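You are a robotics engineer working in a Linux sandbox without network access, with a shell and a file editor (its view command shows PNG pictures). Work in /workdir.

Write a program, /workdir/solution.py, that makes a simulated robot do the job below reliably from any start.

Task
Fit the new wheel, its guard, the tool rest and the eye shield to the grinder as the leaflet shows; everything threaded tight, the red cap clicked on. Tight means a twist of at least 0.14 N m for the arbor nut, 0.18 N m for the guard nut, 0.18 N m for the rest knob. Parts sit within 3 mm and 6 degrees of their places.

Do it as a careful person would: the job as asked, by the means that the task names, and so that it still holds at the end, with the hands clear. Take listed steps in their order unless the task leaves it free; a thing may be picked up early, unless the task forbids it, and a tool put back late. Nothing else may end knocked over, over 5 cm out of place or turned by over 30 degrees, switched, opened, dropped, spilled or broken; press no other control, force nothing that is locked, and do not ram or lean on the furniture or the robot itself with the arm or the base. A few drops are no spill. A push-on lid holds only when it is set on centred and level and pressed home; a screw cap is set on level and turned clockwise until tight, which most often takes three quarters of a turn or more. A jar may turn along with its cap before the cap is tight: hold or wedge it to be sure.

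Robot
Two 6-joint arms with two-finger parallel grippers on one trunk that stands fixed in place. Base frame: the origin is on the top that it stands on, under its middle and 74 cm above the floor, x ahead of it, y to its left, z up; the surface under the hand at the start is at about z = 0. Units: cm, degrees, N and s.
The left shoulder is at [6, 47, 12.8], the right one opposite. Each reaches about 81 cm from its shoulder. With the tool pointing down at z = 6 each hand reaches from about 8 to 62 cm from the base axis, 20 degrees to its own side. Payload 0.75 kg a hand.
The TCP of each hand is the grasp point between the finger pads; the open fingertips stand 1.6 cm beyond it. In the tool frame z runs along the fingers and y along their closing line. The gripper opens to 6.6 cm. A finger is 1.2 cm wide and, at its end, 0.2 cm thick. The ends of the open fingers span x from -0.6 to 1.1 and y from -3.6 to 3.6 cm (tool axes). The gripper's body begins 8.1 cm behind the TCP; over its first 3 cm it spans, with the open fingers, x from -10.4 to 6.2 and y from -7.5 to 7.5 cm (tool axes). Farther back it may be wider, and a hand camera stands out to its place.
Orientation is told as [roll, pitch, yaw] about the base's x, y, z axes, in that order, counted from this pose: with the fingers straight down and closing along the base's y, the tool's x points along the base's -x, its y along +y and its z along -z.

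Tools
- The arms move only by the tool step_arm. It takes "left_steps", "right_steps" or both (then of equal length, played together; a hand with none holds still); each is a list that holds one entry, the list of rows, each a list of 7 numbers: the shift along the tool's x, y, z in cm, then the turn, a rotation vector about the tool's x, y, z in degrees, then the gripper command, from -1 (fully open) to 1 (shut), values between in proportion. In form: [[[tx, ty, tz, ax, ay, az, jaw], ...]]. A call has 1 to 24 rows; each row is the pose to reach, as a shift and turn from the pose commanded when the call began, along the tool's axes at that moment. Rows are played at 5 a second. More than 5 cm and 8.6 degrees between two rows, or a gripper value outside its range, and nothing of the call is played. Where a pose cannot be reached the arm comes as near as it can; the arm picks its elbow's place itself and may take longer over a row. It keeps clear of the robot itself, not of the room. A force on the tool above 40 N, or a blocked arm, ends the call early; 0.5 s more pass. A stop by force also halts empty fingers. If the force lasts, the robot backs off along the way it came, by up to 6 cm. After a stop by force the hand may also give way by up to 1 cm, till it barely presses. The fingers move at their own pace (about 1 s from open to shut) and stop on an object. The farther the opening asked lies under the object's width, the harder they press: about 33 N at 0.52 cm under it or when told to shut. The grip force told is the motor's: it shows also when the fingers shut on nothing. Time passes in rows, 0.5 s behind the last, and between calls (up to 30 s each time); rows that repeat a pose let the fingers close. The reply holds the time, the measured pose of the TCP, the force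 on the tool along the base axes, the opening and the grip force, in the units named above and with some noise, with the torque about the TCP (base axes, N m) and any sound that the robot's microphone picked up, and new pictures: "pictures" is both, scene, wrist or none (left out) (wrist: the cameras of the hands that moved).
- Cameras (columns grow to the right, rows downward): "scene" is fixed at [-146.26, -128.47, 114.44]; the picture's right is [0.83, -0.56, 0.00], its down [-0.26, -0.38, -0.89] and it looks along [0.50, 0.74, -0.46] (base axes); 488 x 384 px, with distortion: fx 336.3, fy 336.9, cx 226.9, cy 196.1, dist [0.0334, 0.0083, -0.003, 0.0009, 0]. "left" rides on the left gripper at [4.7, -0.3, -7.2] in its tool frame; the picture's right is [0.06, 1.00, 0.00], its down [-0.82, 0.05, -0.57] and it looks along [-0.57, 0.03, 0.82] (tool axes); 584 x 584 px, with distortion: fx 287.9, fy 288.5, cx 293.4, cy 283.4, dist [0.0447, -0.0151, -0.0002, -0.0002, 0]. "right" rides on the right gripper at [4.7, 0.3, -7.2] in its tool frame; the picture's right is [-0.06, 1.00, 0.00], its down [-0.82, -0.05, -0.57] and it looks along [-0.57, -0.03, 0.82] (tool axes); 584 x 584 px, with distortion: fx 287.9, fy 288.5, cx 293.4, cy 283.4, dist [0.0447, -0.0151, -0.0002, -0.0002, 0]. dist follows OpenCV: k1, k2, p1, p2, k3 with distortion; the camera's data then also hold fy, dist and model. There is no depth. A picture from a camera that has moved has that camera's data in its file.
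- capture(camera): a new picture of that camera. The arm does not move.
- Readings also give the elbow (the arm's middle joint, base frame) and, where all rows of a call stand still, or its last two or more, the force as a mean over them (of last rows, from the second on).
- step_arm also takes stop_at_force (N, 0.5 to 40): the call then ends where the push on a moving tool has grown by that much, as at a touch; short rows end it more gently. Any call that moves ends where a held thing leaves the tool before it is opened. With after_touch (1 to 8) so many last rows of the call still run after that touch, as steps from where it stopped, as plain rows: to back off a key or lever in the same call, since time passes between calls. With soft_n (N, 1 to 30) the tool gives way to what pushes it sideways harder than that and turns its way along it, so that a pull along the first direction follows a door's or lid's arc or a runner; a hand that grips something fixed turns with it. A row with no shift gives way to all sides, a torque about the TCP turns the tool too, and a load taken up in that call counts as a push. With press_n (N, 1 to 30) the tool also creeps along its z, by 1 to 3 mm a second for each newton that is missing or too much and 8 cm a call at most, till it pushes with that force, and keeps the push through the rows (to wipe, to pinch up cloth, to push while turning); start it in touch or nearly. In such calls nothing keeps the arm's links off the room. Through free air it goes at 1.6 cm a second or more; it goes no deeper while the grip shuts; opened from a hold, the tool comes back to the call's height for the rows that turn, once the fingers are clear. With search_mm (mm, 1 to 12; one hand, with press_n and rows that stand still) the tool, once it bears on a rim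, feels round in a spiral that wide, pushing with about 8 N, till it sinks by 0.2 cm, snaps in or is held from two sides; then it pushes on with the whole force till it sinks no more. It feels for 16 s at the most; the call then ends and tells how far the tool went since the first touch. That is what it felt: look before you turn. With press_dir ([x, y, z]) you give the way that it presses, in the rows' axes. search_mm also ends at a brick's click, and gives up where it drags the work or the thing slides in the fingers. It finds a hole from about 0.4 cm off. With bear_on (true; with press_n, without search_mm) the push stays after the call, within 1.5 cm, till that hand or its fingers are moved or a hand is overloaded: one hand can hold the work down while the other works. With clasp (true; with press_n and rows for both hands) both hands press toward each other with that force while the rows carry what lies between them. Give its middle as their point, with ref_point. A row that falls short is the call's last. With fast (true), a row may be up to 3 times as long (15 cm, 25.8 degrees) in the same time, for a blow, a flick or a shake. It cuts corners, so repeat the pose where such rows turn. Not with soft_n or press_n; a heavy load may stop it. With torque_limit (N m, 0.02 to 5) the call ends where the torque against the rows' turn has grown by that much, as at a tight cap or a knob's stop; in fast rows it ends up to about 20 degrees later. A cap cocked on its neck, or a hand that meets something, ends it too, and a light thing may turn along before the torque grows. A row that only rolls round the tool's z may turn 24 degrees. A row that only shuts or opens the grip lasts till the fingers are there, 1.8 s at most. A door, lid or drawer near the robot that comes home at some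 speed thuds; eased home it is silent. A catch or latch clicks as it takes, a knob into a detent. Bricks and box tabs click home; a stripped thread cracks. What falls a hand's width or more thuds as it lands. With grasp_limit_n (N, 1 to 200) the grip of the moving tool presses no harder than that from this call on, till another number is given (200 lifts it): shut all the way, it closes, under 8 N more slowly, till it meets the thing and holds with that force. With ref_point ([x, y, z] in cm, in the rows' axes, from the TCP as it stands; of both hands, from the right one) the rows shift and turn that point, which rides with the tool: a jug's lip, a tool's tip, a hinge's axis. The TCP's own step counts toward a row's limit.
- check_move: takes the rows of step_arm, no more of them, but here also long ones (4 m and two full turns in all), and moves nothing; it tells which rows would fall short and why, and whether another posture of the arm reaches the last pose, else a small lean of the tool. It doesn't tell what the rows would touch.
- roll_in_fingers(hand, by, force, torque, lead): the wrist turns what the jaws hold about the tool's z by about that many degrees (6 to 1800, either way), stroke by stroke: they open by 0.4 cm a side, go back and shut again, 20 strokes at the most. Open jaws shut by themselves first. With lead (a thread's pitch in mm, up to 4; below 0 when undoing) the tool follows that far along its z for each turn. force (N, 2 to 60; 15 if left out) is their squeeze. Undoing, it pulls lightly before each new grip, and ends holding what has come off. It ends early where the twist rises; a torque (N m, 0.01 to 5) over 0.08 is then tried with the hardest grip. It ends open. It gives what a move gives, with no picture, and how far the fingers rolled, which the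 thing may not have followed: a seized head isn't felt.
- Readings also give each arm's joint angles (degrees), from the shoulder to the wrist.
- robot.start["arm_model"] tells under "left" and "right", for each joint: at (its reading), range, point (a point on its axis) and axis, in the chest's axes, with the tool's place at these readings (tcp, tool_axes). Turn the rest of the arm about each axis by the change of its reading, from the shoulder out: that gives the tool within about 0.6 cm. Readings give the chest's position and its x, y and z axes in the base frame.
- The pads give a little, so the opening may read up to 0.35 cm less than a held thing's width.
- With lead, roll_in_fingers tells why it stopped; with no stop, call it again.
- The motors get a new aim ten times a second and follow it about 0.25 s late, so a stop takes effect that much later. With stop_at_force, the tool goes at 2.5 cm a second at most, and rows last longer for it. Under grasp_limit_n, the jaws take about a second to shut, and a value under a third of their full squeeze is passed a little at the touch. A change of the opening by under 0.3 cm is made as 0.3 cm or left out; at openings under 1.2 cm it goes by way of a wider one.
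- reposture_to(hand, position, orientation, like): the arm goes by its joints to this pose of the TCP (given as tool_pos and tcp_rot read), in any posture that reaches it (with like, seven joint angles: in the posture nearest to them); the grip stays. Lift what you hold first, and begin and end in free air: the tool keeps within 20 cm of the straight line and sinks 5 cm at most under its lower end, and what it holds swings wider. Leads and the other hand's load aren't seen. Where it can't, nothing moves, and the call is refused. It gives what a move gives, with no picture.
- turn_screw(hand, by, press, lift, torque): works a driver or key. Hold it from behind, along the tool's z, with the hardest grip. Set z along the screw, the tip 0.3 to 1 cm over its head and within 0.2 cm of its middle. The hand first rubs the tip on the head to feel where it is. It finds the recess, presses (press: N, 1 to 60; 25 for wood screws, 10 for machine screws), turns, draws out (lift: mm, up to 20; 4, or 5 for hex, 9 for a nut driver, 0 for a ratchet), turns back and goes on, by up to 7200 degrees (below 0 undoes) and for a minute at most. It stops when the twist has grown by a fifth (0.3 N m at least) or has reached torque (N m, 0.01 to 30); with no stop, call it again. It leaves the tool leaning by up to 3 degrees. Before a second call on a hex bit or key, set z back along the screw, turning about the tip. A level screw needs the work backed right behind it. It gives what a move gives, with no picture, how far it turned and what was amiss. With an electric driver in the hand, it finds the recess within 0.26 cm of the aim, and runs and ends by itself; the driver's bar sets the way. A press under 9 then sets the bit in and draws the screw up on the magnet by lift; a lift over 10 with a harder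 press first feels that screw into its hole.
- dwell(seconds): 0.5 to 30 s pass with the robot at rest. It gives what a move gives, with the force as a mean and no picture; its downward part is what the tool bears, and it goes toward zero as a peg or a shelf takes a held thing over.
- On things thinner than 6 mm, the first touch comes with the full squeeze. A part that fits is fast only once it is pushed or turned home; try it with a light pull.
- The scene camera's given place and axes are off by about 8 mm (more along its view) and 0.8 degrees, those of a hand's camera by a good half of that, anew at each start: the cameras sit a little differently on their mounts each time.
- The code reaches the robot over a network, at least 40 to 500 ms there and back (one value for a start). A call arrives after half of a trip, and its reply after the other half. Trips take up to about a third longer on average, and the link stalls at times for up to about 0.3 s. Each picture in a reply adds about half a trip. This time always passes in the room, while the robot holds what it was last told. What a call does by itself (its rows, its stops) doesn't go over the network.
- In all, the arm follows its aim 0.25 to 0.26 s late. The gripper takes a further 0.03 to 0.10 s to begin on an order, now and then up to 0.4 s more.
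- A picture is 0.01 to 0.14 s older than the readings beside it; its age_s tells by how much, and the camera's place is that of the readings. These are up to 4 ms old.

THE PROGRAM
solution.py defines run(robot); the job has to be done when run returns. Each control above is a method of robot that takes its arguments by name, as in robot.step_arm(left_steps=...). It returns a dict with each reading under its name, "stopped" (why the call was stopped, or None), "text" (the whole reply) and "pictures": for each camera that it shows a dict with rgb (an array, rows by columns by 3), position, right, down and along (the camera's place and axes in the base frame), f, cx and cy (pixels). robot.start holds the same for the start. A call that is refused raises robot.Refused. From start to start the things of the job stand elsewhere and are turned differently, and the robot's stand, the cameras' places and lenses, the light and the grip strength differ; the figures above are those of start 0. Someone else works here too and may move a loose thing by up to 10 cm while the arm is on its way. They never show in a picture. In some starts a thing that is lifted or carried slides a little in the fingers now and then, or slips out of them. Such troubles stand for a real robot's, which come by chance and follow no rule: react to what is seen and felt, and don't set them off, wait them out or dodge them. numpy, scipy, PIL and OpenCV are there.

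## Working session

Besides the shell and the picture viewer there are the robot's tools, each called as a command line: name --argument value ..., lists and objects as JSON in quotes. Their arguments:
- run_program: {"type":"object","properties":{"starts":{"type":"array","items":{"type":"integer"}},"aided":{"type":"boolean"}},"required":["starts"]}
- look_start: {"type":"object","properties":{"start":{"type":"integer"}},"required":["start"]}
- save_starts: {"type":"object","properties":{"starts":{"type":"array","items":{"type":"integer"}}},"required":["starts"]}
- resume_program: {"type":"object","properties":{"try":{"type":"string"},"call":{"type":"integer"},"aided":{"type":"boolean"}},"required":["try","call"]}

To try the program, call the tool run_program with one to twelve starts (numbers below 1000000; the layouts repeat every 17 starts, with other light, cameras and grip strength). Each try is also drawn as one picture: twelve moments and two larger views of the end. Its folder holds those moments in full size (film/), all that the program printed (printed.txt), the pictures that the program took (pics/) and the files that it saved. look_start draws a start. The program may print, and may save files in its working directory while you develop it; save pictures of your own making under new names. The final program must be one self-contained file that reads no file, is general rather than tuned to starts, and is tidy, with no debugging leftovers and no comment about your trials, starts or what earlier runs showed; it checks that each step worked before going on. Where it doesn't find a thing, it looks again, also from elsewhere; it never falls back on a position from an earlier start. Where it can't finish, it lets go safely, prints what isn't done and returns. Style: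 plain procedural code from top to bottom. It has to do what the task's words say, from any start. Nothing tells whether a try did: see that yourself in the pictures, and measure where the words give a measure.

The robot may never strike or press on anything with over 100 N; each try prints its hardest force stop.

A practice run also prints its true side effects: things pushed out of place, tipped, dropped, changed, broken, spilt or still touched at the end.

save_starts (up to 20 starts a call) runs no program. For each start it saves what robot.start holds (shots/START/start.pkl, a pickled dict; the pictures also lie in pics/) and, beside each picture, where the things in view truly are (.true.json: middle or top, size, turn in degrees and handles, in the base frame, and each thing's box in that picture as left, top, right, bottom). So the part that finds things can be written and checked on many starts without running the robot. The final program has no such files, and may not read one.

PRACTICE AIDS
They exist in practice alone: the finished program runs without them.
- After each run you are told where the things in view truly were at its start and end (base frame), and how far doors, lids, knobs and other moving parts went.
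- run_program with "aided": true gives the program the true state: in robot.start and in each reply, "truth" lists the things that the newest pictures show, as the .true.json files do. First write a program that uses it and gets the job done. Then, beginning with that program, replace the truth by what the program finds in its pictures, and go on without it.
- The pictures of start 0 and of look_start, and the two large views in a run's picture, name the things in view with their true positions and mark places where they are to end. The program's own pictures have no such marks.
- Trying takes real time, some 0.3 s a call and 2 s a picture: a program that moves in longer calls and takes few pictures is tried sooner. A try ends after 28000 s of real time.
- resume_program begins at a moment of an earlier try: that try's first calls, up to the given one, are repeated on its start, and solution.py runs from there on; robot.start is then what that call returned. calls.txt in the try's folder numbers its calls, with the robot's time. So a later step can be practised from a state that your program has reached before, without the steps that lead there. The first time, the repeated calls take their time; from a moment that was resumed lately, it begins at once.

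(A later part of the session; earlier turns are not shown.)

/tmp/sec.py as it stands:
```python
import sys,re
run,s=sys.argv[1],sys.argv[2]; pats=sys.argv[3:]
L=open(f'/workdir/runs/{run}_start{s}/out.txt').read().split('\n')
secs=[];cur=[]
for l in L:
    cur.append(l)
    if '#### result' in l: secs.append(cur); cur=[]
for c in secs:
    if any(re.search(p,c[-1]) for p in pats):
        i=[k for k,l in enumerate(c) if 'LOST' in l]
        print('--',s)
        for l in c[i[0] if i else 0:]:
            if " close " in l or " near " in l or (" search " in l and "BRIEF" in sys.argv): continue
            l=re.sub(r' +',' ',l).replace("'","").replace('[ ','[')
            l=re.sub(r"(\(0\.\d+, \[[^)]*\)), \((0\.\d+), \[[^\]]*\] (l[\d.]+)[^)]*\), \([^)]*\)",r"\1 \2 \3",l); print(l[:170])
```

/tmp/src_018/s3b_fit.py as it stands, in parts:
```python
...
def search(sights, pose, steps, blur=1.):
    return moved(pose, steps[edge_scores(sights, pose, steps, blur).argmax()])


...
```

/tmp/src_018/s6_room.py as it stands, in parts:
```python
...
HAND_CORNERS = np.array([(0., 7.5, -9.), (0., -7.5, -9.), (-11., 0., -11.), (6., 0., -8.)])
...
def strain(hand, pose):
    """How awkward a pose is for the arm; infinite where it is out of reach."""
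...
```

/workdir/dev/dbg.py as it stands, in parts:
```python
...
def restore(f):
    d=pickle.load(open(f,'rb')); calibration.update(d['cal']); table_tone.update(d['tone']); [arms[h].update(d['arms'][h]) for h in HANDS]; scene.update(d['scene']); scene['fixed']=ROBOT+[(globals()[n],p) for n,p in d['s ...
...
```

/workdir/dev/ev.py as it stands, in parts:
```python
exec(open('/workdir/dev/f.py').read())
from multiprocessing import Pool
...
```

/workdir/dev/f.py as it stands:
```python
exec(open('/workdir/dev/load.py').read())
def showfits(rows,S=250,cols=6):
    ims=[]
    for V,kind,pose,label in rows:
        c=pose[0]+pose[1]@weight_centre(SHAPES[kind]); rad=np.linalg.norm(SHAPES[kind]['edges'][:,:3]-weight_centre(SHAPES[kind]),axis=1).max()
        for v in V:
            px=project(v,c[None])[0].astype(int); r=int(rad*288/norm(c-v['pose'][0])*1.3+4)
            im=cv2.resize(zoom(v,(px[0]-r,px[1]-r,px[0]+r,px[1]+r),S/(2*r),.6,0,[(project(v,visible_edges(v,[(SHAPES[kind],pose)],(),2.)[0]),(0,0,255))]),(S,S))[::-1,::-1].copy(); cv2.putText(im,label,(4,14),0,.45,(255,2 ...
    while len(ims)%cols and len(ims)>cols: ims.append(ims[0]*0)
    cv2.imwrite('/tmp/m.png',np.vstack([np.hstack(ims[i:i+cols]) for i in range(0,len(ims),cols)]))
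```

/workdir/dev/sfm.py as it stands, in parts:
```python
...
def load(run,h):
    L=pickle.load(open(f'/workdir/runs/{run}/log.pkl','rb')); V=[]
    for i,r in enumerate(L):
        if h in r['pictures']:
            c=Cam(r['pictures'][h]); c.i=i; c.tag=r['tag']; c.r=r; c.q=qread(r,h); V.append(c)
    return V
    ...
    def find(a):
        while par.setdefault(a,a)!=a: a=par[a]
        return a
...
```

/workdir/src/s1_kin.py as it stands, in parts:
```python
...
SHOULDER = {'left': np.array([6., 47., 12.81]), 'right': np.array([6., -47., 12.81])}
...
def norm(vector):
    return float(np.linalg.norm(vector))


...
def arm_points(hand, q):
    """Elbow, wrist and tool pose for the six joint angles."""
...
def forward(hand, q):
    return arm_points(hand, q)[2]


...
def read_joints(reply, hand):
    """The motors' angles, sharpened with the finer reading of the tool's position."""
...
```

```bash
cd /workdir; sed -i 's/if . close . in l or . near . in l: continue/if " close " in l or " near " in l or (" search " in l and "BRIEF" in sys.argv): continue/' /tmp/sec.py; for s in 3 6 7; do python3 /tmp/sec.py 019 $s ' 5 fallen' BRIEF | cut -c1-125; done; cat src/s6_room.py | sed -n 1,175p
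```

```text
-- 3
197 LOST right [31.79 -49.26 10.38] l45.9 y-93
198 ! step_arm {heard: thud}
204 ===== spark guard 4.9 right 47(-26)>-35 [28.7 -47.18 1.34] l92.1 y164 to [16.71 -29.54 0.44] l10.0 y30
211 picked F [-0.8 0. -5.3] T [0.13 -0.11 0. ] w 2.03 g 23.0 [0.08 0. -0.01] rot [0.2 0. 0.3]
212 ! step_arm stopped in row 16 (right hand): the held thing left the tool; the commanded pose is now the measured one
212 LOST right [23.51 -35.18 10.5 ] l42.3 y-57
220 ===== spark guard 4.6 right -16(-26)>55 [24.61 -43.88 1.29] l91.2 y140 to [29.33 -33.3 0.87] l20.0 y100
227 ! step_arm stopped in row 5 (right hand): the held thing left the tool; the commanded pose is now the measured one
227 LOST right [24.71 -43.87 3.56] l91.1 y141
235 ===== spark guard 4.6 right -17(-26)>55 [24.43 -43.21 1.34] l91.6 y144 to [29.33 -33.3 0.87] l20.0 y100
242 ! step_arm stopped in row 5 (right hand): the held thing left the tool; the commanded pose is now the measured one
242 LOST right [24.49 -43.15 3.56] l91.8 y145
250 ===== spark guard 4.0 right -36(-26)>50 [24.56 -42.25 1.3 ] l91.0 y161 to [29.29 -33.11 0.22] l5.0 y100
257 ! step_arm stopped in row 6 (right hand): the held thing left the tool; the commanded pose is now the measured one
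257 LOST right [24.65 -42.22 4.4 ] l91.3 y161
265 ===== spark guard 4.9 right -37(-26)>50 [22.11 -41.24 1.35] l91.5 y175 to [29.29 -33.11 0.22] l5.0 y100
272 ! step_arm stopped in row 6 (right hand): the held thing left the tool; the commanded pose is now the measured one
272 LOST right [22.29 -41.29 4.43] l91.5 y175
280 #### result spark guard 5 fallen true [18.8, -43.2] z-1.5 y-158 t92
-- 6
191 LOST left [-3.25 18.23 10.52] l76.5 y-31
198 ===== eye shield 9.5 left -19(-41)>-60 [-3.47 18.73 1.01] l90.9 y68 to [14.78 25.15 4.03] l50.0 y0
205 picked F [-0.7 0. -5.9] T [-0.07 -0.07 0.12] w 1.67 g 33.1 [0.1 0. -0.07] rot [0.2 -0.1 0.1]
208 put [-0.08 0.1 0.19] F [1.4 2.5 11.7] T [-0.14 0.38 -0.07] w 1.65 g 33.1
217 ===== eye shield 9.1 left -19(-41)>-60 [12.53 24.63 1.21] l90.9 y72 to [14.78 25.15 4.03] l50.0 y0
222 ! step_arm stopped in row 4 (left hand): the force on the tool passed its limit at 40 N (the readings are from after the 
226 picked F [-0.3 -0.1 -5.9] T [0.01 -0.13 0.13] w 1.67 g 32.8 [-0.06 0. -0.08] rot [-0.2 -0.2 -0.1]
230 put [0.01 0.01 0.09] F [2. 0.9 10.2] T [-0.13 0.27 -0.09] w 1.65 g 32.9
239 ===== eye shield 8.0 left -19(-41)>-60 [12.8 23.46 1.19] l90.9 y70 to [14.78 25.15 4.03] l50.0 y0
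248 picked F [-1. -0.6 -4.5] T [-0.05 -0.14 0.12] w 1.65 g 33.5 [0.05 0. 0.46] rot [-0. 0.1 0.2]
253 put [0.23 0.1 0.15] F [2.5 0.3 7.4] T [-0.15 0.26 -0.04] w 1.65 g 32.8
262 ===== eye shield 9.8 left -18(-42)>-60 [13.29 25.42 1.25] l91.8 y74 to [14.78 25.15 4.03] l50.0 y0
264 ! step_arm {left hand out of reach, approached as far as the arm can: "row 5 (row 5: the arm would meet the robots body; 
265 ! step_arm {left hand out of reach, approached as far as the arm can: "row 1 (row 1: the arm would meet the robots body; 
267 ! step_arm {left hand out of reach, approached as far as the arm can: "row 4 (row 4: the arm would meet the robots body; 
269 ! step_arm {left hand out of reach, approached as far as the arm can: "row 2 (row 2: the arm would meet the robots body; 
271 ! step_arm {left hand out of reach, approached as far as the arm can: "row 5 (row 5: the arm would meet the robots body; 
274 ! step_arm {left hand out of reach, approached as far as the arm can: "row 4 (row 4: the arm would meet the robots body; 
282 ===== eye shield 13.3 left 33(42)>75 [13.3 25.41 1.24] l91.7 y74 to [45.35 38.93 4.03] l50.0 y80
288 ! step_arm stopped in row 4 (left hand): the force on the tool passed its limit at 42 N (the readings are from after the 
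292 picked F [-0.6 0.3 -5.9] T [-0.02 -0.14 0.08] w 1.65 g 33.0 [0.1 0. -0.02] rot [0.1 -0. -0.1]
299 put [0.13 0.01 0.2 ] F [1. 1. 7.1] T [-0.2 -0.24 -0.05] w 1.65 g 33.2
306 #### result eye shield 5 fallen true [47.7, 33.4] z-3.6 y-29 t90
-- 7
69 LOST right [20.55 -13.07 8.18] l47.0 y44
78 ===== guard nut 1.1 right 16(0)>45 [21.91 -11.51 0.19] l44.2 y-73 to [20.21 -12.18 0.17] l15.0 y-16
85 picked F [-0.6 -0.6 -5.1] T [0.15 -0.03 0.03] w 2.45 g 33.1 [0.19 0. -0.08] rot [-0.1 0.2 -0.3]
88 put [0.09 -0.03 -0.2 ] F [1.8 0.3 2.2] T [-0.08 0.1 0.14] w 2.45 g 33.1
96 ===== guard nut 14.8 right 50(0)>-40 [20.36 -12.21 2.13] l179.8 y-0 to [20.53 -12.91 1.29] l90.0 y-150
103 picked F [-1.3 -0.5 -5.6] T [0.08 -0.11 -0.17] w 2.43 g 33.3 [-0.02 -0. -0.09] rot [0. 0.1 0.1]
107 put [0.09 -0.01 -0.17] F [0.8 1. 2.9] T [-0.03 0.12 0.12] w 2.43 g 33.3
116 ===== guard nut 0.3 right -41(0)>45 [19.58 -10.95 1.02] l86.1 y-149 to [20. -12. 0.] l0.0 y103
124 picked F [-0.2 -0.9 -5.8] T [0.06 -0.12 -0.09] w 2.41 g 33.2 [0.15 -0. -0.21] rot [0.1 0.3 -0.7]
129 put [-0.02 -0.01 0.15] F [0.4 -3.8 10.3] T [-0.09 0.17 0.16] w 2.41 g 32.7
137 ===== guard nut 14.9 right 50(1)>-40 [19.96 -11.94 2.11] l179.3 y-0 to [20.53 -12.91 1.28] l90.0 y-150
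144 picked F [-1.6 -0.7 -4.8] T [0.04 -0.14 -0.17] w 2.47 g 32.7 [-0.04 0. -0.1 ] rot [-0. -0.2 0.1]
148 put [0.03 -0.04 -0.07] F [0.7 1.7 5. ] T [-0.04 0.12 0.13] w 2.47 g 32.8
157 ===== guard nut 0.6 right -42(0)>45 [18.97 -11.08 1.06] l92.1 y-153 to [20.07 -12.06 0.06] l5.0 y105
164 picked F [-1.4 -1. -5.4] T [0.08 -0.14 -0.12] w 2.41 g 33.4 [0.01 0. -0.09] rot [0. -0.1 0.1]
168 put [0.06 -0.05 -0.23] F [1.6 1.4 1.8] T [-0.05 0.09 0.07] w 2.41 g 33.3
176 #### result guard nut 5 fallen true [20.5, -12.4] z0.0 y-27 t0
-- 7
188 LOST left [23.4 13.81 7.54] l56.1 y148
196 ===== cap 0.8 left -33(0)>50 [24.28 18.57 0.74] l87.7 y-120 to [24.05 18.02 0.07] l5.0 y-117
204 picked F [1.2 -0.5 -6. ] T [-0.11 0.04 -0.14] w 1.57 g 33.0 [-0.07 0. -0.17] rot [0.2 0.2 0.6]
207 put [0.01 0.08 -0.04] F [0. 3.1 5.5] T [0.03 0.07 -0.11] w 1.55 g 32.7
214 ===== cap 15.1 left 51(2)>-40 [24.07 18.2 1.34] l178.2 y0 to [24.59 18.22 0.85] l90.0 y110
222 picked F [-0.7 0.1 -4.8] T [-0.04 -0.16 0.11] w 1.6 g 32.7 [-0.07 -0. -0.1 ] rot [0.1 0.3 -0.1]
226 put [-0.02 -0.01 -0. ] F [1.2 -1.1 7.2] T [0.1 0.1 -0.09] w 1.6 g 32.8
235 ===== cap 0.3 left -34(0)>50 [23.48 17.6 0.68] l84.0 y106 to [24. 18. 0.] l0.0 y-121
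242 picked F [-2.1 0. -5.2] T [-0.14 -0.12 0.07] w 1.55 g 32.5 [0.07 -0. -0. ] rot [0.1 -0.2 -0.1]
248 put [0.04 -0.02 0.1 ] F [-7.4 5.7 8.2] T [0.04 -0.08 0.04] w 1.55 g 33.0
255 ===== cap 15.0 left 50(1)>-40 [24.19 18.06 1.35] l179.2 y0 to [24.59 18.22 0.85] l90.0 y110
263 picked F [-1.8 0.9 -5.7] T [-0.11 -0.14 0.12] w 1.57 g 32.7 [0.02 0. -0.09] rot [-0.1 0. -0.3]
267 put [0.02 0.02 0.23] F [1.3 4.1 11.5] T [0.12 0.25 -0.15] w 1.57 g 33.3
276 ===== cap 0.3 left -36(0)>50 [23.41 17.84 0.72] l86.2 y108 to [24. 18. 0.] l0.0 y-120
283 picked F [0.3 1.6 -4.9] T [-0.12 -0.09 0.07] w 1.55 g 33.2 [-0.04 0. -0.1 ] rot [0.1 -0.2 0.2]
287 put [-0.03 -0.02 -0.02] F [-1.1 3.7 6.6] T [0.03 0.11 -0.05] w 1.55 g 33.1
295 #### result cap 5 fallen true 
-- 7
304 LOST left [22.5 39.34 5.88] l45.8 y-100
313 ===== eye shield 5.2 left -5(42)>70 [22.78 40.43 1.14] l90.3 y-65 to [27.22 23.85 1.14] l15.0 y-140
322 picked F [-0.7 -0.3 -4.7] T [-0.13 -0.14 -0.03] w 1.66 g 33.1 [0.01 0. 0.06] rot [-0.2 0.2 -0.3]
326 put [0.04 -0.17 0.01] F [0. -4.8 5.8] T [0.3 -0.1 0.06] w 1.66 g 33.1
334 ===== eye shield 14.2 left -46(-1)>75 [26.93 24.32 4.84] l178.6 y-60 to [31.01 25.61 3.89] l60.0 y-70
341 picked F [0.8 1.8 -5.5] T [-0.16 0.02 -0.16] w 1.66 g 33.3 [0.03 -0. -0.11] rot [-0.1 -0.1 0. ]
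344 put [0.11 -0.11 0.62] F [4.4 -1.7 15. ] T [0.48 0.19 -0.13] w 1.66 g 33.0
352 ===== eye shield 9.6 left -5(-40)>-60 [25.77 24.04 1.14] l89.6 y88 to [26.78 23.48 2.92] l35.0 y-140
357 ! step_arm stopped in row 8 (left hand): the force on the tool passed its limit at 40 N (the readings are from after the 
358 ! step_arm stopped in row 8 (left hand): the force on the tool passed its limit at 40 N (the readings are from after the 
359 ! step_arm stopped in row 9 (left hand): the force on the tool passed its limit at 40 N (the readings are from after the 
369 ===== eye shield 8.6 left 10(40)>75 [26.04 22.74 1.12] l89.8 y88 to [26.97 23.64 2.06] l25.0 y-140
375 ! step_arm stopped in row 8 (left hand): the force on the tool passed its limit at 40 N (the readings are from after the 
376 ! step_arm stopped in row 9 (left hand): the force on the tool passed its limit at 40 N (the readings are from after the 
377 ! step_arm stopped in row 9 (left hand): the force on the tool passed its limit at 40 N (the readings are from after the 
388 ===== eye shield 3.7 left -20(-37)>65 [21.26 22.11 1.09] l90.2 y88 to [29.75 25.15 0.11] l5.0 y-70
404 #### result eye shield 5 fallen true [24.7, 25.0] z-3.1 y74 t90
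-- 7
413 LOST right [18.11 -38.83 5.39] l56.5 y166
424 ===== spark guard 19.7 right -39(26)>-40 [16.8 -36.55 1.12] l91.0 y74 to [22.97 -36.89 2.55] l90.0 y-117
426 ! step_arm {right hand out of reach, approached as far as the arm can: "row 8 (row 8: the arm would meet the robots body;
427 ! step_arm {right hand out of reach, approached as far as the arm can: "row 8 (row 8: the arm would meet the robots body;
430 ! step_arm stopped in row 8 (right hand): the force on the tool passed its limit at 41 N (the readings are from after the
432 ! step_arm {right hand out of reach, approached as far as the arm can: "row 2 (row 2: the arm would meet the robots body;
433 ! step_arm {right hand out of reach, approached as far as the arm can: "row 2 (row 2: the arm would meet the robots body;
434 ! step_arm stopped in row 6 (right hand): the force on the tool passed its limit at 50 N (the readings are from after the
447 ===== spark guard 21.9 right 54(-26)>55 [16.8 -36.56 1.12] l91.0 y74 to [11.29 22.89 2.55] l90.0 y100
451 ! step_arm {right hand out of reach, approached as far as the arm can: "row 5 (row 5: the arm would meet the robots body;
452 ! step_arm {right hand out of reach, approached as far as the arm can: "row 2 (row 2: the arm would meet the robots body;
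453 ! step_arm {right hand out of reach, approached as far as the arm can: "row 11 (row 11: the arm would meet the robots bod
468 ===== spark guard 23.6 right -39(26)>-40 [16.8 -36.57 1.13] l91.2 y74 to [22.97 -36.89 2.55] l90.0 y-117
470 ! step_arm {right hand out of reach, approached as far as the arm can: "row 8 (row 8: the arm would meet the robots body;
471 ! step_arm {right hand out of reach, approached as far as the arm can: "row 8 (row 8: the arm would meet the robots body;
475 ! step_arm stopped in row 8 (right hand): the force on the tool passed its limit at 40 N (the readings are from after the
476 ! step_arm {right hand out of reach, approached as far as the arm can: "row 22 (row 22: the arm would meet the robots bod
477 ! step_arm {right hand out of reach, approached as far as the arm can: "row 2 (row 2: the arm would meet the robots body;
491 ===== spark guard 26.2 right 53(-27)>55 [16.8 -36.56 1.11] l91.4 y73 to [11.29 22.89 2.55] l90.0 y100
495 ! step_arm {right hand out of reach, approached as far as the arm can: "row 5 (row 5: the arm would meet the robots body;
496 ! step_arm {right hand out of reach, approached as far as the arm can: "row 2 (row 2: the arm would meet the robots body;
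497 ! step_arm {right hand out of reach, approached as far as the arm can: "row 13 (row 13: the arm would meet the robots bod
512 ===== spark guard 27.7 right -39(26)>-40 [16.79 -36.57 1.14] l90.9 y74 to [22.97 -36.89 2.55] l90.0 y-117
514 ! step_arm {right hand out of reach, approached as far as the arm can: "row 8 (row 8: the arm would meet the robots body;
515 ! step_arm {right hand out of reach, approached as far as the arm can: "row 7 (row 7: the arm would meet the robots body;
536 #### result spark guard 5 fallen true [15.1, -35.5] z-1.5 y76 t92


# ----------------------------------------------------------------------------- what stands where, and room to move

scene = {'grinder': None, 'fixed': list(ROBOT), 'loose': [], 'fitted': [], 'lost': [], 'heard': []}
# For each arm: the motors' angles, the pose commanded and how the joints trail it, the opening read and asked,
# and the part held with its pose in the tool frame and the grasp meant.
arms = {hand: {'q': None, 'command': None, 'unsure': True, 'slack': np.zeros(6), 'droop': np.zeros(6), 'touching': False,
               'trim': np.zeros(6), 'watching': False, 'opening': OPEN, 'asked': OPEN, 'part': None, 'hold': None, 'grasp': None} for hand in HANDS}

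# The rail, the hand's camera, the housing across from it and the wrist, as x, y and z ranges in the tool frame.
HAND_BOXES = ((-2.2, 2.2, -7.5, 7.5, -10.8, -8.1), (2., 6.2, -1.5, 1.5, -10.5, -6.7), (-11.2, -2., -2.3, 2.3, -15., -9.8), (-3.2, 3.2, -3.8, 3.8, -23., -10.8))
HAND_CORNERS = np.array([(0., 7.5, -9.), (0., -7.5, -9.), (-11., 0., -11.), (6., 0., -8.)])
FOREARM_SHAPE = model(prism(circle(3.6)[::4], -3., 33., seen=False))


def finger_points():
    """Points on one finger, each with the room that it needs."""
    points = []
    for z in (1.56, 1.25, .9, .5, 0., -.6, -1.2, -1.8, -2.6, -3.4, -4.3, -5.3, -6.5):
        far, near, inner, outer = [np.interp(-z, -FINGER[:, 0], FINGER[:, k]) for k in range(1, 5)]
        step = .45 if z > -.1 else .8 if z > -2 else 1.2
        xs, ys = np.linspace(far, near, math.ceil((near - far) / step) + 1), np.linspace(inner, outer, math.ceil((outer - inner - .05) / step) + 1)
        points += [(x, y, z, .05 * (1.56 - z)) for x in xs for y in ys if x in (far, near) or y in (inner, outer)]
    return np.array(points)


def box_balls():
    balls = []
    for box in HAND_BOXES:
        axes = [np.linspace(low + 1.2, high - 1.2, math.ceil((high - low - 2.4) / 2.3) + 1) for low, high in np.reshape(box, (3, 2))]
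        balls += [(x, y, z, 2.2) for x in axes[0] for y in axes[1] for z in axes[2]]
    return np.array(balls)


FINGER_POINTS, BOX_BALLS = finger_points(), box_balls()


def hand_balls(opening, every=1):
    finger = FINGER_POINTS[::every] + (0., opening / 2, 0., 0.)
    return np.vstack([finger, finger * (1, -1, 1, 1), BOX_BALLS])


def part_balls(kind, hold, count=150):
    points = SHAPES[kind]['edges'][:, :3]
    points = points[::max(1, len(points) // count)]
    return np.c_[hold[0] + points @ hold[1].T, np.zeros(len(points))]


def hand_shape(opening):
    """A hand as a model in its tool frame."""
    solids = [prism(rectangle(*box[:4]), *box[4:], seen=False) for box in HAND_BOXES]
    for tipward, back in zip(FINGER, FINGER[1:]):
        for side in (-1, 1):
            solids.append(prism(rectangle(back[1], back[2], side * (opening / 2 + tipward[3]), side * (opening / 2 + back[4])), back[0], tipward[0], seen=False))
    return model(*solids)


def limb(start, end):
    way = (end - start) / norm(end - start)
    across = np.cross(way, (.6, .8, .01))
    across /= norm(across)
    return FOREARM_SHAPE, (start, np.c_[across, np.cross(way, across), way])


def arm_things(hand, q=None):
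    """An arm with what it holds, as it stands or at the true joint angles q."""
    arm = arms[hand]
    elbow, wrist, tool = arm_points(hand, joints(hand) if q is None else q)
    found = [(hand_shape(arm['opening']), tool), limb(elbow, wrist), limb(SHOULDER[hand], elbow)]
    return found + ([(SHAPES[arm['part']['kind']], compose(tool, arm['hold']))] if arm['part'] else [])


def other(hand):
    return HANDS[hand == 'left']


def assembly():
    return [(GRINDER, scene['grinder'])] + [(SHAPES[part['kind']], part['pose']) for part in scene['fitted']]


def things(*without):
    """All that stands on the bench, but for the given parts."""
    parts = [part for part in scene['loose'] + scene['fitted'] if all(part is not left_out for left_out in without)]
    return scene['fixed'] + [(SHAPES[part['kind']], part['pose']) for part in parts]


def clearance(balls, poses, obstacles):
    """For each pose of the tool, the least room between its balls and the obstacles or the table."""
    origins, axes = np.array([pose[0] for pose in poses], np.float32), np.array([pose[1] for pose in poses], np.float32)
    points = origins[:, None] + np.float32(balls[:, :3]) @ axes.transpose(0, 2, 1)
    over_table = points[..., 2] + 1.5 * (balls[:, 3] < .1)
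    return (np.minimum(distance_to(obstacles, points), over_table) - balls[:, 3]).min(1)


def strain(hand, pose):
    """How awkward a pose is for the arm; infinite where it is out of reach."""
    q = inverse(hand, pose)
    if q is None or q[2] < 33. or q[4] < 10. or abs(q[0]) > 125 or abs(q[3]) > 110:
        return math.inf
    if (np.abs(q - calibration[hand][:6] - (JOINT_MAX + JOINT_MIN) / 2) > (JOINT_MAX - JOINT_MIN) / 2 - 8).any():
        return math.inf
    from_base = min(math.hypot(x, y) + max(0., z - 8.) for x, y, z in (pose[0] - SHOULDER[hand] + HAND_CORNERS @ pose[1].T).tolist())
    excess = (62. - q[2]) / 22, (25. - q[4]) / 12, (abs(q[3]) - 45) / 45, (q[2] - 150) / 15, (abs(q[5]) - 145) / 15, (16. - from_base) / 2.5
    return sum(max(0., value) ** 2 for value in excess)


def crowding(room):
    return np.where(room > .02, (np.maximum(.9 - room, 0) / .45) ** 2, math.inf)


def forearm_room(hand, postures, obstacles):
    return distance_to(obstacles, np.array([np.linspace(*arm_points(hand, q)[:2], 8) for q in postures])).min(1)


def room_along(hand, path, obstacles):
    """The tool's places along joint angles, and at each the room of the hand with its load and of the forearm's axis."""
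    arm = arms[hand]
    postures = np.vstack([np.linspace(start, end, math.ceil(np.abs((end - start) * (1., 1., .8, .4, .4, .25)).max() / 1.5) + 2) for start, end in zip(path, path[1:])])
    poses, balls = [forward(hand, q) for q in postures], hand_balls(max(arm['opening'], arm['asked'] * (arm['part'] is None)), 3)
    if arm['part']:
        balls = np.vstack([balls, part_balls(arm['part']['kind'], arm['hold'])])
    return np.array([pose[0] for pose in poses]), np.c_[clearance(balls, poses, obstacles), forearm_room(hand, postures, obstacles)]


def raised(hand, q, height):
    """The hand with its turn kept, lifted to a height and drawn in as far as that needs."""
    position, axes = forward(hand, q)
    inward = (SHOULDER[hand] - position) * (1, 1, 0)
    for share in (0., .06, .12, .2, .3):
        pose = np.r_[(position + share * inward)[:2], max(height, position[2])], axes
        if strain(hand, pose) < math.inf:
            return inverse(hand, pose)
    return q


def detour(hand, start, end, is_clear):
    """Grows random paths from both postures till two of them meet. Returns the whole path, or None."""
    chance, trees = np.random.default_rng(0), ([[start]], [[end]])
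    for attempt in range(400):
        growing, facing = trees[attempt % 2], trees[1 - attempt % 2]
        aim = start + (end - start) * chance.random() + chance.normal(size=6) * (18., 25., 25., 8., 25., 30.)
        path = min(growing, key=lambda path: norm(path[-1] - aim))
        q = path[-1] + (aim - path[-1]) * min(1., chance.uniform(8., 40.) / norm(aim - path[-1]))
        if strain(hand, forward(hand, q)) < math.inf and abs(q[5]) < 165 and q[4] > 10 and is_clear([path[-1], q]):
            growing.append(path + [q])
            rest = min(facing, key=lambda path: norm(path[-1] - q))
            if is_clear([q, rest[-1]]):
                return (path + [q] + rest[::-1])[::1 - 2 * (attempt % 2)]
    return None


def route(hand, start, end, obstacles):
    """Joint angles to pass through between two postures, or None. Near them the arm may be as close to things as it is there."""
    ends = [[values[0] for values in room_along(hand, [q, q], obstacles)] for q in (start, end)]

    def is_clear(path, room=.7):
        tips, found = room_along(hand, path, obstacles)
        near_ends = np.min([there - .15 + .25 * np.linalg.norm(tips - tip, axis=1)[:, None] for tip, there in ends], 0)
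        return bool((found >= np.minimum((room, 3.9), near_ends)).all())

    routes = [[start, end]]
    for height in (14., 24., 30., 36.):
        first, last = raised(hand, start, height), raised(hand, end, height)
        routes += [[start, last, end], [start, first, end], [start, first, last, end]]
    tucked = [np.array([q[0], -25., 100., 0., 85., q[5]]) for q in (start, end)]
    for height in (0., 24., 30.):
        routes.append([start, raised(hand, start, height), *tucked, raised(hand, end, height), end])
    for room in (1.7, .9):
        for path in routes:
            if is_clear(path, room):
                return path
    return detour(hand, start, end, is_clear)
```

```bash
cd /workdir; cat src/s6b_move.py; cat > /tmp/a4.py <<'E'
exec(open('/workdir/dev/f.py').read())
n=0
for f in sorted(glob.glob('runs/01[89]_start*/calls.pkl')):
    C=pickle.load(open(f,'rb')); fs=sorted(glob.glob(f.replace('calls','state'))); restore(fs[0]); near=[]
    for i,c in enumerate(C):
        for k,v in c[4].items():
            if 'out of reach' in k:
                h=k.split()[0]; q=read_joints(c[4],h); p=forward(h,q)
                fb=min(math.hypot(x, y) + max(0., z - 8.) for x, y, z in (p[0] - SHOULDER[h] + HAND_CORNERS @ p[1].T).tolist())
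                e,w,_=arm_points(h,q)
                print(f[5:16],i,h,q.round(),p[0].round(1),'wrist',(w-SHOULDER[h]).round(),'fb %.1f'%fb,'st %.1f'%strain(h,p),v[:0]+v[v.find(':'):][:75])
E
python3 /tmp/a4.py | cut -c1-230 | awk 'NR%2==1' | head -30
```

```text
# ----------------------------------------------------------------------------- moving the arms

MOST_DROOP = np.array([.2, .8, .8, .5, .6, .3])


def trailing(hand, q):
    """How the soft joints trail their command: by so much under the arm's weight, and by up to so much either way through friction."""
    elbow, wrist, tool = arm_points(hand, q)
    upper, fore, outer = np.diff([SHOULDER[hand], elbow, wrist, tool[0]], axis=0) @ rot_z(q[0])[:, 0]
    return (np.array([0., .65 - .03 * upper - .051 * fore - .018 * outer, -.33, 0., -.007 * outer, 0.]),
            np.array([.13, .38 + .0157 * (upper + fore + outer), .47, .1, .2, .11]))


def resting_command(hand):
    return forward(hand, arms[hand]['q'] + trailing(hand, arms[hand]['q'])[0])


def note(reply):
    scene['heard'] += re.findall('snap|click', str(reply.get('heard')))
    for hand in HANDS:
        if hand + '_joint angles' in reply:
            arms[hand].update(q=read_joints(reply, hand), opening=float(reply[hand + '_gripper_width']), angles=list(reply[hand + '_joint angles']),
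                              force=np.array(reply[hand + '_wrist_force']), torque=np.array(reply[hand + '_ft_torque']))
    return reply


def joints(hand):
    return arms[hand]['q'] + calibration[hand][:6] + arms[hand]['trim']


def tool_pose(hand):
    return forward(hand, joints(hand))


def held_pose(hand):
    return compose(tool_pose(hand), arms[hand]['hold'])


def play(robot, commands, still=0, **options):
    """Sends each hand's commanded poses as rows, in as many calls as that takes."""
    length = max(len(poses) for poses in commands.values()) + still
    for first in range(0, length, 24):
        steps = {}
        for hand, poses in commands.items():
            poses, (origin, axes) = (poses + poses[-1:] * length)[:length][first:first + 24], arms[hand]['command']
            jaw = min(1., max(-1., 1 - 2 * arms[hand]['asked'] / OPEN))
            steps[hand + '_steps'] = [[[*map(float, (pose[0] - origin) @ axes), *map(float, vec_of(axes.T @ pose[1])), jaw] for pose in poses]]
            arms[hand]['command'] = poses[-1]
        last = first + 24 >= length
        reply = note(robot.step_arm(**steps, **{key: value for key, value in options.items() if last or key != 'pictures'}))
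        if 'out of reach' in reply['text']:
            for hand in commands:
                arms[hand]['unsure'] = True
        if reply['stopped']:
            for hand in commands:
                arms[hand].update(command=resting_command(hand), unsure=True, slack=np.zeros(6))
            break
    for hand, arm in arms.items():
        if arm['part'] and (arm['opening'] < arm['grasp']['width'] - .7 or hand in commands and 'left the tool' in (reply['stopped'] or '')):
            lose_part(hand)
    return reply


def lose_part(hand):
    say('LOST', hand, pp(held_pose(hand)))  # DBG
    scene['lost'].append((arms[hand]['part']['kind'], held_pose(hand)[0]))
    arms[hand]['part'] = None


def commands_for(hand, path, touching=False):
    """Commanded poses that take the soft joints along a path of true joint angles.

    Where the last move ended short in free air, that is put down to weight and made up for; not so after
    a move that may have touched something, or the tool would press ever harder on it.
    """
    arm, q = arms[hand], arms[hand]['q']
    sag, friction = trailing(hand, q)
    lag = inverse(hand, arm['command']) - q - sag
    if not arm['touching']:
        beyond = lag - arm['droop'] - np.where(np.abs(arm['slack']) > .9 * friction, arm['slack'], np.clip(lag - arm['droop'], -friction, friction))
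        arm['droop'] = np.clip(arm['droop'] + .45 * beyond, -MOST_DROOP, MOST_DROOP)
    slack, commands = np.clip(lag - arm['droop'], -friction, friction), [arm['command']]
    for goal in np.array(path) - calibration[hand][:6] - arm['trim']:
        sag, friction = trailing(hand, goal)
        slack, q = np.clip(slack + 2.5 * (goal - q), -friction, friction), goal
        pose = forward(hand, q + sag + slack + arm['droop'])
        step = pose_error(pose, commands[-1])
        count = math.ceil(max(norm(step[:3]) / 4.7, norm(step[3:]) / 8.4, 1e-6))
        commands += [moved(pose, -step * (count - 1 - i) / count) for i in range(count)]
    arm.update(slack=slack, touching=touching)
    return commands[1:]


def paced(hand, corners):
    """Joint angles, one a row, through the corners of a route; slow at its two ends."""
    dense = np.vstack([corners[0]] + [np.linspace(a, b, math.ceil(np.abs(b - a).max() / 2) + 2)[1:] for a, b in zip(corners, corners[1:])])
    steps = np.array([pose_error(forward(hand, b), forward(hand, a)) for a, b in zip(dense, dense[1:])])
    run = np.r_[0, np.cumsum(np.maximum(np.linalg.norm(steps[:, :3], axis=1) / 3.8, np.linalg.norm(steps[:, 3:], axis=1) / 7.8) + 1e-6)]
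    count = math.ceil(run[-1] + 2.2)
    pace = np.minimum(1., np.minimum(np.arange(count) + 1.2, count - np.arange(count) - .5) / 2.5)
    return [np.array([np.interp(at, run, column) for column in dense.T]) for at in np.cumsum(pace) / pace.sum() * run[-1]]


def settle_command(robot, hand):
    """Makes the command known exactly again; only in free air."""
    pose = resting_command(hand)
    angles = Rotation.from_matrix(pose[1] @ TOOL_DOWN.T).as_euler('xyz', degrees=True)
    try:
        note(robot.reposture_to(hand=hand, position=pose[0].tolist(), orientation=angles.tolist(), like=arms[hand]['angles']))
        arms[hand].update(command=pose, unsure=False, slack=np.zeros(6), droop=np.zeros(6))
    except robot.Refused:
        say('refused')  # DBG
        arms[hand]['command'] = arms[hand]['command'] or pose


def travel(robot, hand, pose, **options):
    """Takes the tool to a pose by a clear route. Returns the reply, or None where it did not get there."""
    if arms[hand]['unsure']:
        settle_command(robot, hand)
    goal, arms[hand]['watching'] = inverse(hand, pose), False
    corners = None if goal is None else route(hand, joints(hand), goal, things() + arm_things(other(hand)))
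    say('no route', hand, pp(tool_pose(hand)), pp(pose)) if not corners else 0  # DBG
    reply = corners and play(robot, {hand: commands_for(hand, paced(hand, corners))}, **options)
    return reply if reply and not reply['stopped'] else None


def line_of(hand, poses, speed):
    """Joint angles, one a row, that take the tool through poses in straight lines at so many cm a row."""
    path, start = [], tool_pose(hand)
    for pose in poses:
        step = pose_error(pose, start)
        count = math.ceil(max(norm(step[:3]) / speed, norm(step[3:]) / 6., 1e-6))
        path += [inverse(hand, moved(start, step * (i + 1) / count)) for i in range(count)]
        start = pose
    return [q for q in path if q is not None] or [joints(hand)]


def glide(robot, hand, poses, speed, touching=False, **options):
    return play(robot, {hand: commands_for(hand, line_of(hand, poses, speed), touching)}, **options)


def with_jaws(hand, opening, commands=()):
    """Commands that begin with a row in which only the fingers move."""
    arms[hand]['asked'] = opening
    return {hand: [arms[hand]['command'], *commands]}


def look(robot, hand, reply=None):
    """The hand's view, from the reply where that holds one, else from a new picture."""
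    pictures = reply['pictures'] if reply and hand in (reply.get('pictures') or {}) else robot.capture(camera=hand)['pictures']
    return make_view(hand, arms[hand]['q'], arms[hand]['opening'], pictures[hand])


018_start6/ 268 right [ 11. -13. 139.  13.  82.  18.] [ 19.3 -39.9   8.7] wrist [23.  5. 13.] fb 14.0 st 0.7 : the arm would meet the robot's body; short by 0.5 cm and 0.0 degrees)
018_start6/ 270 right [ 12. -12. 141.  14.  80.  18.] [ 18.1 -39.7   7.3] wrist [22.  5. 12.] fb 13.3 st 1.1 : the arm would meet the robot's body; short by 0.5 cm and 0.0 degrees)
018_start6/ 283 right [ 60. -12. 140. -10.  81. -19.] [ 15.8 -36.9   7.5] wrist [11. 20. 12.] fb 13.5 st 1.0 : the arm would meet the robot's body; short by 0.7 cm and 0.0 degrees)
018_start6/ 298 right [ 31.  -8. 141.   4.  77.   5.] [ 17.  -38.7   5.4] wrist [20. 12. 10.] fb 12.7 st 1.8 : the arm would meet the robot's body; short by 0.7 cm and 0.0 degrees)
018_start9/ 270 right [ 44. -13. 141. -13.  76. -22.] [ 19.7 -39.9   6.9] wrist [16. 16. 12.] fb 14.1 st 0.6 : the arm would meet the robot's body; short by 0.6 cm and 0.0 degrees)
019_start1/ 201 right [-10. -28. 146.   6.  69.  37.] [ 21.1 -47.9   8.3] wrist [17. -3. 15.] fb 12.4 st 2.1 : the arm would meet the robot's body; short by 0.5 cm and 0.0 degrees)
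019_start6/ 263 left [-61. -21. 149. -16.  63. -15.] [ 9.  31.7  5.2] wrist [  9. -16.  11.] fb 12.0 st 2.5 : the arm would meet the robot's body; short by 0.2 cm and 4.0 degrees)
019_start6/ 266 left [-82. -15. 147.   2.  71. -39.] [ 8.2 35.   4.8] wrist [  3. -20.  10.] fb 11.5 st 3.2 : the arm would meet the robot's body; short by 0.5 cm and 4.0 degrees)
019_start6/ 270 left [-84. -14. 147.   2.  71. -40.] [ 8.  34.9  4.7] wrist [  2. -20.  10.] fb 11.7 st 3.0 : the arm would meet the robot's body; short by 1.3 cm and 9.0 degrees)
019_start7/ 425 right [ 32. -12. 136.   9.  84.  30.] [ 17.  -36.5   9.1] wrist [21. 13. 14.] fb 15.3 st 0.1 : the arm would meet the robot's body; short by 1.2 cm and 5.0 degrees)
019_start7/ 431 right [ 54.   2. 139.   3.  76.  57.] [ 13.4 -35.    3.4] wrist [15. 21.  7.] fb 14.6 st 0.3 : the arm would meet the robot's body; short by 0.3 cm and 3.0 degrees)
019_start7/ 450 right [  1.  14. 138.  21.  85. 165.] [ 17.6 -39.8   3.6] wrist [27.  1.  1.] fb 13.5 st 2.7 : the arm would meet the robot's body; short by 0.5 cm and 0.0 degrees)
019_start7/ 452 right [  2.  14. 138.  21.  84. 164.] [ 17.5 -39.7   3.5] wrist [27.  1.  1.] fb 13.4 st 2.7 : the arm would meet the robot's body; short by 0.3 cm and 0.0 degrees)
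019_start7/ 470 right [ 50.  -3. 135.   5.  83.  51.] [ 14.3 -34.2   6.6] wrist [17. 20. 10.] fb 15.7 st 0.0 : the arm would meet the robot's body; short by 1.1 cm and 5.0 degrees)
019_start7/ 476 right [ 56.   4. 138.   2.  78.  58.] [ 13.4 -35.1   3.4] wrist [15. 22.  6.] fb 15.1 st 0.1 : the arm would meet the robot's body; short by 0.4 cm and 3.0 degrees)
019_start7/ 495 right [  0.  13. 139.  21.  84. 164.] [ 17.5 -39.7   3.5] wrist [27.  0.  1.] fb 13.1 st 3.0 : the arm would meet the robot's body; short by 0.3 cm and 1.0 degrees)
019_start7/ 513 right [ 32. -12. 136.   9.  85.  30.] [ 17.  -36.6   9.1] wrist [21. 13. 14.] fb 15.1 st 0.1 : the arm would meet the robot's body; short by 1.1 cm and 5.0 degrees)
```

```bash
cd /workdir; cat > /tmp/a5.py <<'E'
exec(open('/workdir/dev/f.py').read())
import re
for f in sorted(glob.glob('runs/01[3-8]_start*/out.txt')):
    L=open(f).read().split('\n'); last=None
    for i,l in enumerate(L):
        if '=====' in l: last=l
        if ' LOST ' in l and last:
            v=lambda s:np.array(re.search(r'\[([^\]]*)\]',s).group(1).split(),float)
            a,b=v(last),v(l); nxt=[x for x in L[i+1:i+8] if 'search' in x or '=====' in x][:1]
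            m=re.search(r'true (.*)',nxt[0]) if nxt else None
            print(f[5:16],re.search(r'===== ([a-z ]+)',last).group(1),'calls %d'%(int(l.split()[0])-int(last.split()[0])),'moved %.0f'%norm((b-a)[:2]),'z %.1f'%b[2],b[:2].round(),m.group(1) if m else '')
E
python3 /tmp/a5.py
```

```text
Traceback (most recent call last):
  File "/tmp/a5.py", line 11, in <module>
    print(f[5:16],re.search(r'===== ([a-z ]+)',last).group(1),'calls %d'%(int(l.split()[0])-int(last.split()[0])),'moved %.0f'%norm((b-a)[:2]),'z %.1f'%b[2],b[:2].round(),m.group(1) if m else '')
                  ^^^^^^^^^^^^^^^^^^^^^^^^^^^^^^^^^^^^^^^^
AttributeError: 'NoneType' object has no attribute 'group'
```

```bash
cd /workdir; sed -i "s/01\[3-8\]_start/018_start/" /tmp/a5.py; python3 /tmp/a5.py
```

```text
018_start0/ wheel  calls 7 moved 1 z 5.6 [24. 23.] 
018_start1/ guard back  calls 7 moved 1 z 4.6 [55. -9.] 
018_start1/ arbor nut  calls 23 moved 18 z 20.1 [ 40. -22.] 
018_start11 wheel  calls 7 moved 1 z 5.9 [32. 32.] 
018_start2/ guard back  calls 8 moved 1 z 5.0 [36. 25.] 
018_start3/ guard back  calls 7 moved 2 z 5.1 [41. 20.] 
018_start3/ hood  calls 7 moved 3 z 5.0 [ 41. -25.] 
018_start3/ guard nut  calls 8 moved 2 z 3.3 [ 50. -35.] 
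018_start3/ guard nut  calls 7 moved 1 z 5.3 [ 48. -36.] 
018_start3/ guard nut  calls 35 moved 31 z 17.2 [ 36. -10.] 
018_start5/ flange  calls 7 moved 1 z 3.7 [34. 19.] 
018_start5/ guard nut  calls 8 moved 3 z 4.0 [41. 15.] 
018_start5/ eye shield  calls 7 moved 0 z 4.6 [24. 43.] 
018_start7/ guard nut  calls 59 moved 34 z 17.2 [30. 12.] 
018_start7/ guard nut  calls 7 moved 2 z 2.7 [ 40. -34.] 
018_start7/ guard nut  calls 8 moved 3 z 25.9 [15.  7.] 
018_start8/ flange  calls 8 moved 31 z 25.9 [40. -3.] 
```

```bash
cd /workdir; grep -a -B8 -A8 'LOST' runs/018_start8/out.txt | cut -c1-170 | tail -20; grep -a -B12 -A5 'LOST.*20.1\|LOST.* 20\.0' runs/018_start1/out.txt | cut -c1-170; python3 - <<'E'
import pickle
for s,name in ((8,'wheel flange'),(1,'arbor nut')):
    C=pickle.load(open(f'runs/018_start{s}/calls.pkl','rb'))
    T=[(i,t['centre'],t['tilt']) for i,c in enumerate(C) for t in c[4].get('truth') or [] if t['name']==name]
    print(T[-6:])
E
ls runs/018_start8 | grep -v pkl
```

```text
82 seen 0.72 [ 0.   -0.01 -0.03] rot [ 0.4  0.2 -0. ] true [40.3, -2.0] z12.9 y-72 t0
82 STEP 2 collar 643
82 ===== flange 0.84 right 30.0 [15.8 16.5 -0. ] l0.0 y72  644 71
84   close 0.47 0.58 [15.76 16.47 -0.  ] l0.0 y72 true [15.0, 16.7] z0.0 y-46 t0
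85   close 0.4 0.59 [15.74 16.36 -0.  ] l0.0 y72 true [15.0, 16.7] z0.0 y-46 t0
87   near [ 0.07 -0.08 -0.01] F [ -1.1 -11.5   1.2] T [0.01 0.03 0.02] w 6.19 g 0.0
89 picked F [ 2.  11.1 -3.1] T [ 0.2  -0.03  0.04] w 4.28 g 33.0 [ 0.04  0.   -0.02] rot [-0.2  0.3 -0.1]
90   ! step_arm stopped in row 16 (right hand): the held thing left the tool; the commanded pose is now the measured one
90 LOST right [40.43 -2.82 25.86] l0.6 y47
96 search flange [40.43 -2.82 25.86] 3 []
96 ===== flange 1.49 left 30.0 [37.14 15.43 -0.  ] l0.0 y0  694 73
98   close 0.7 0.65 [36.97 15.47 -0.  ] l0.0 y0 true [36.3, 15.8] z0.0 y-177 t0
99   close 0.63 0.59 [36.97 15.48 -0.  ] l0.0 y0 true [36.3, 15.8] z0.0 y-177 t0
101   near [ 0.03 -0.13 -0.07] F [-3.   1.2  2.3] T [0.05 0.   0.03] w 6.19 g 0.0
103 picked F [ 3.6 -4.4 -3.2] T [-0.12 -0.06 -0.1 ] w 4.3 g 32.7 [ 0.08  0.   -0.15] rot [-0.2  0.1 -0.4]
107    fits [0.66, 0.66, 0.66, 0.66]
107 measured 0.66 [ 0.01 -0.07 -0.01 -0.05  0.01 -0.  ] [40.87 -2.2  19.67] l0.1 y-84 true [40.3, -1.9] z19.5 y98 t0
198    fits [0.54, 0.57, 0.57, 0.57]
198 measured 0.57 [ 0.04  0.05 -0.06  2.33 -1.73 -0.03] [ 40.28 -22.18  18.07] l1.8 y54 true [40.3, -22.0] z17.9 y161 t0
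198 aim [ 0.06 -0.03  0.87] rot [ 1.6 -0.7 -0. ] F [ -6.9  -5.3 -18.6] T [ 0.22 -0.24  0.04] w 2.83 g 22.5
199   sink 18.45 [ 0.04 -0.06  0.88] rot [-0.1  0.5  0.2] F [ -7.6  -7.6 -16.8] T [ 0.23 -0.25  0.04] w 2.83 g 22.3
200   sink 17.65 [ 0.07 -0.06  0.86] rot [ 0.1 -0.3 -0.2] F [9.1 5.8 5.8] T [-0.14  0.16 -0.03] w 2.83 g 21.7
201    fits [0.52, 0.55, 0.55, 0.55]
201 measured 0.55 [-0.01  0.01 -0.01  0.87 -0.77  0.  ] [ 40.27 -22.19  18.09] l1.5 y53 true [40.3, -22.0] z17.9 y160 t0
201 down False
203    fits [0.55, 0.59, 0.59, 0.59]
203 measured 0.59 [ 0.    0.01 -0.44  1.74 -1.45 -0.02] [ 40.25 -22.2   18.13] l1.3 y54 true [40.3, -22.0] z17.9 y159 t0
203 aim [ 0.03 -0.05  0.93] rot [ 1.1 -0.6 -0.1] F [ -6.8  -6.5 -19. ] T [ 0.22 -0.2   0.04] w 2.83 g 22.1
204   ! step_arm stopped in row 5 (right hand): the held thing left the tool; the commanded pose is now the measured one
204 LOST right [ 40.16 -22.2   20.06] l0.6 y54
211 search arbor nut [ 40.16 -22.2   20.06] 3 []
228 search arbor nut [40.02 59.64 -0.  ] 3 []
231 search arbor nut [43.44 59.49  0.  ] 3 []
234 search arbor nut [36.77 62.11 -0.  ] 3 []
238 search arbor nut [55.  0.] 2 []
[(202, [71.5, -20.7, 0.7], 180), (203, [71.5, -20.7, 0.7], 180), (204, [71.5, -20.7, 0.7], 180), (205, [71.5, -20.7, 0.7], 180), (206, [71.5, -20.7, 0.7], 180), (207, [71.5, -20.7, 0.7], 180)]
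[(261, [40.3, -22.0, 18.5], 0), (262, [40.3, -22.0, 18.5], 0), (263, [40.3, -22.0, 18.5], 0), (264, [40.3, -22.0, 18.5], 0), (265, [40.3, -22.0, 18.5], 0), (266, [40.3, -22.0, 18.5], 0)]
calls.txt
film
film.png
out.txt
pics
printed.txt
solution.py
```

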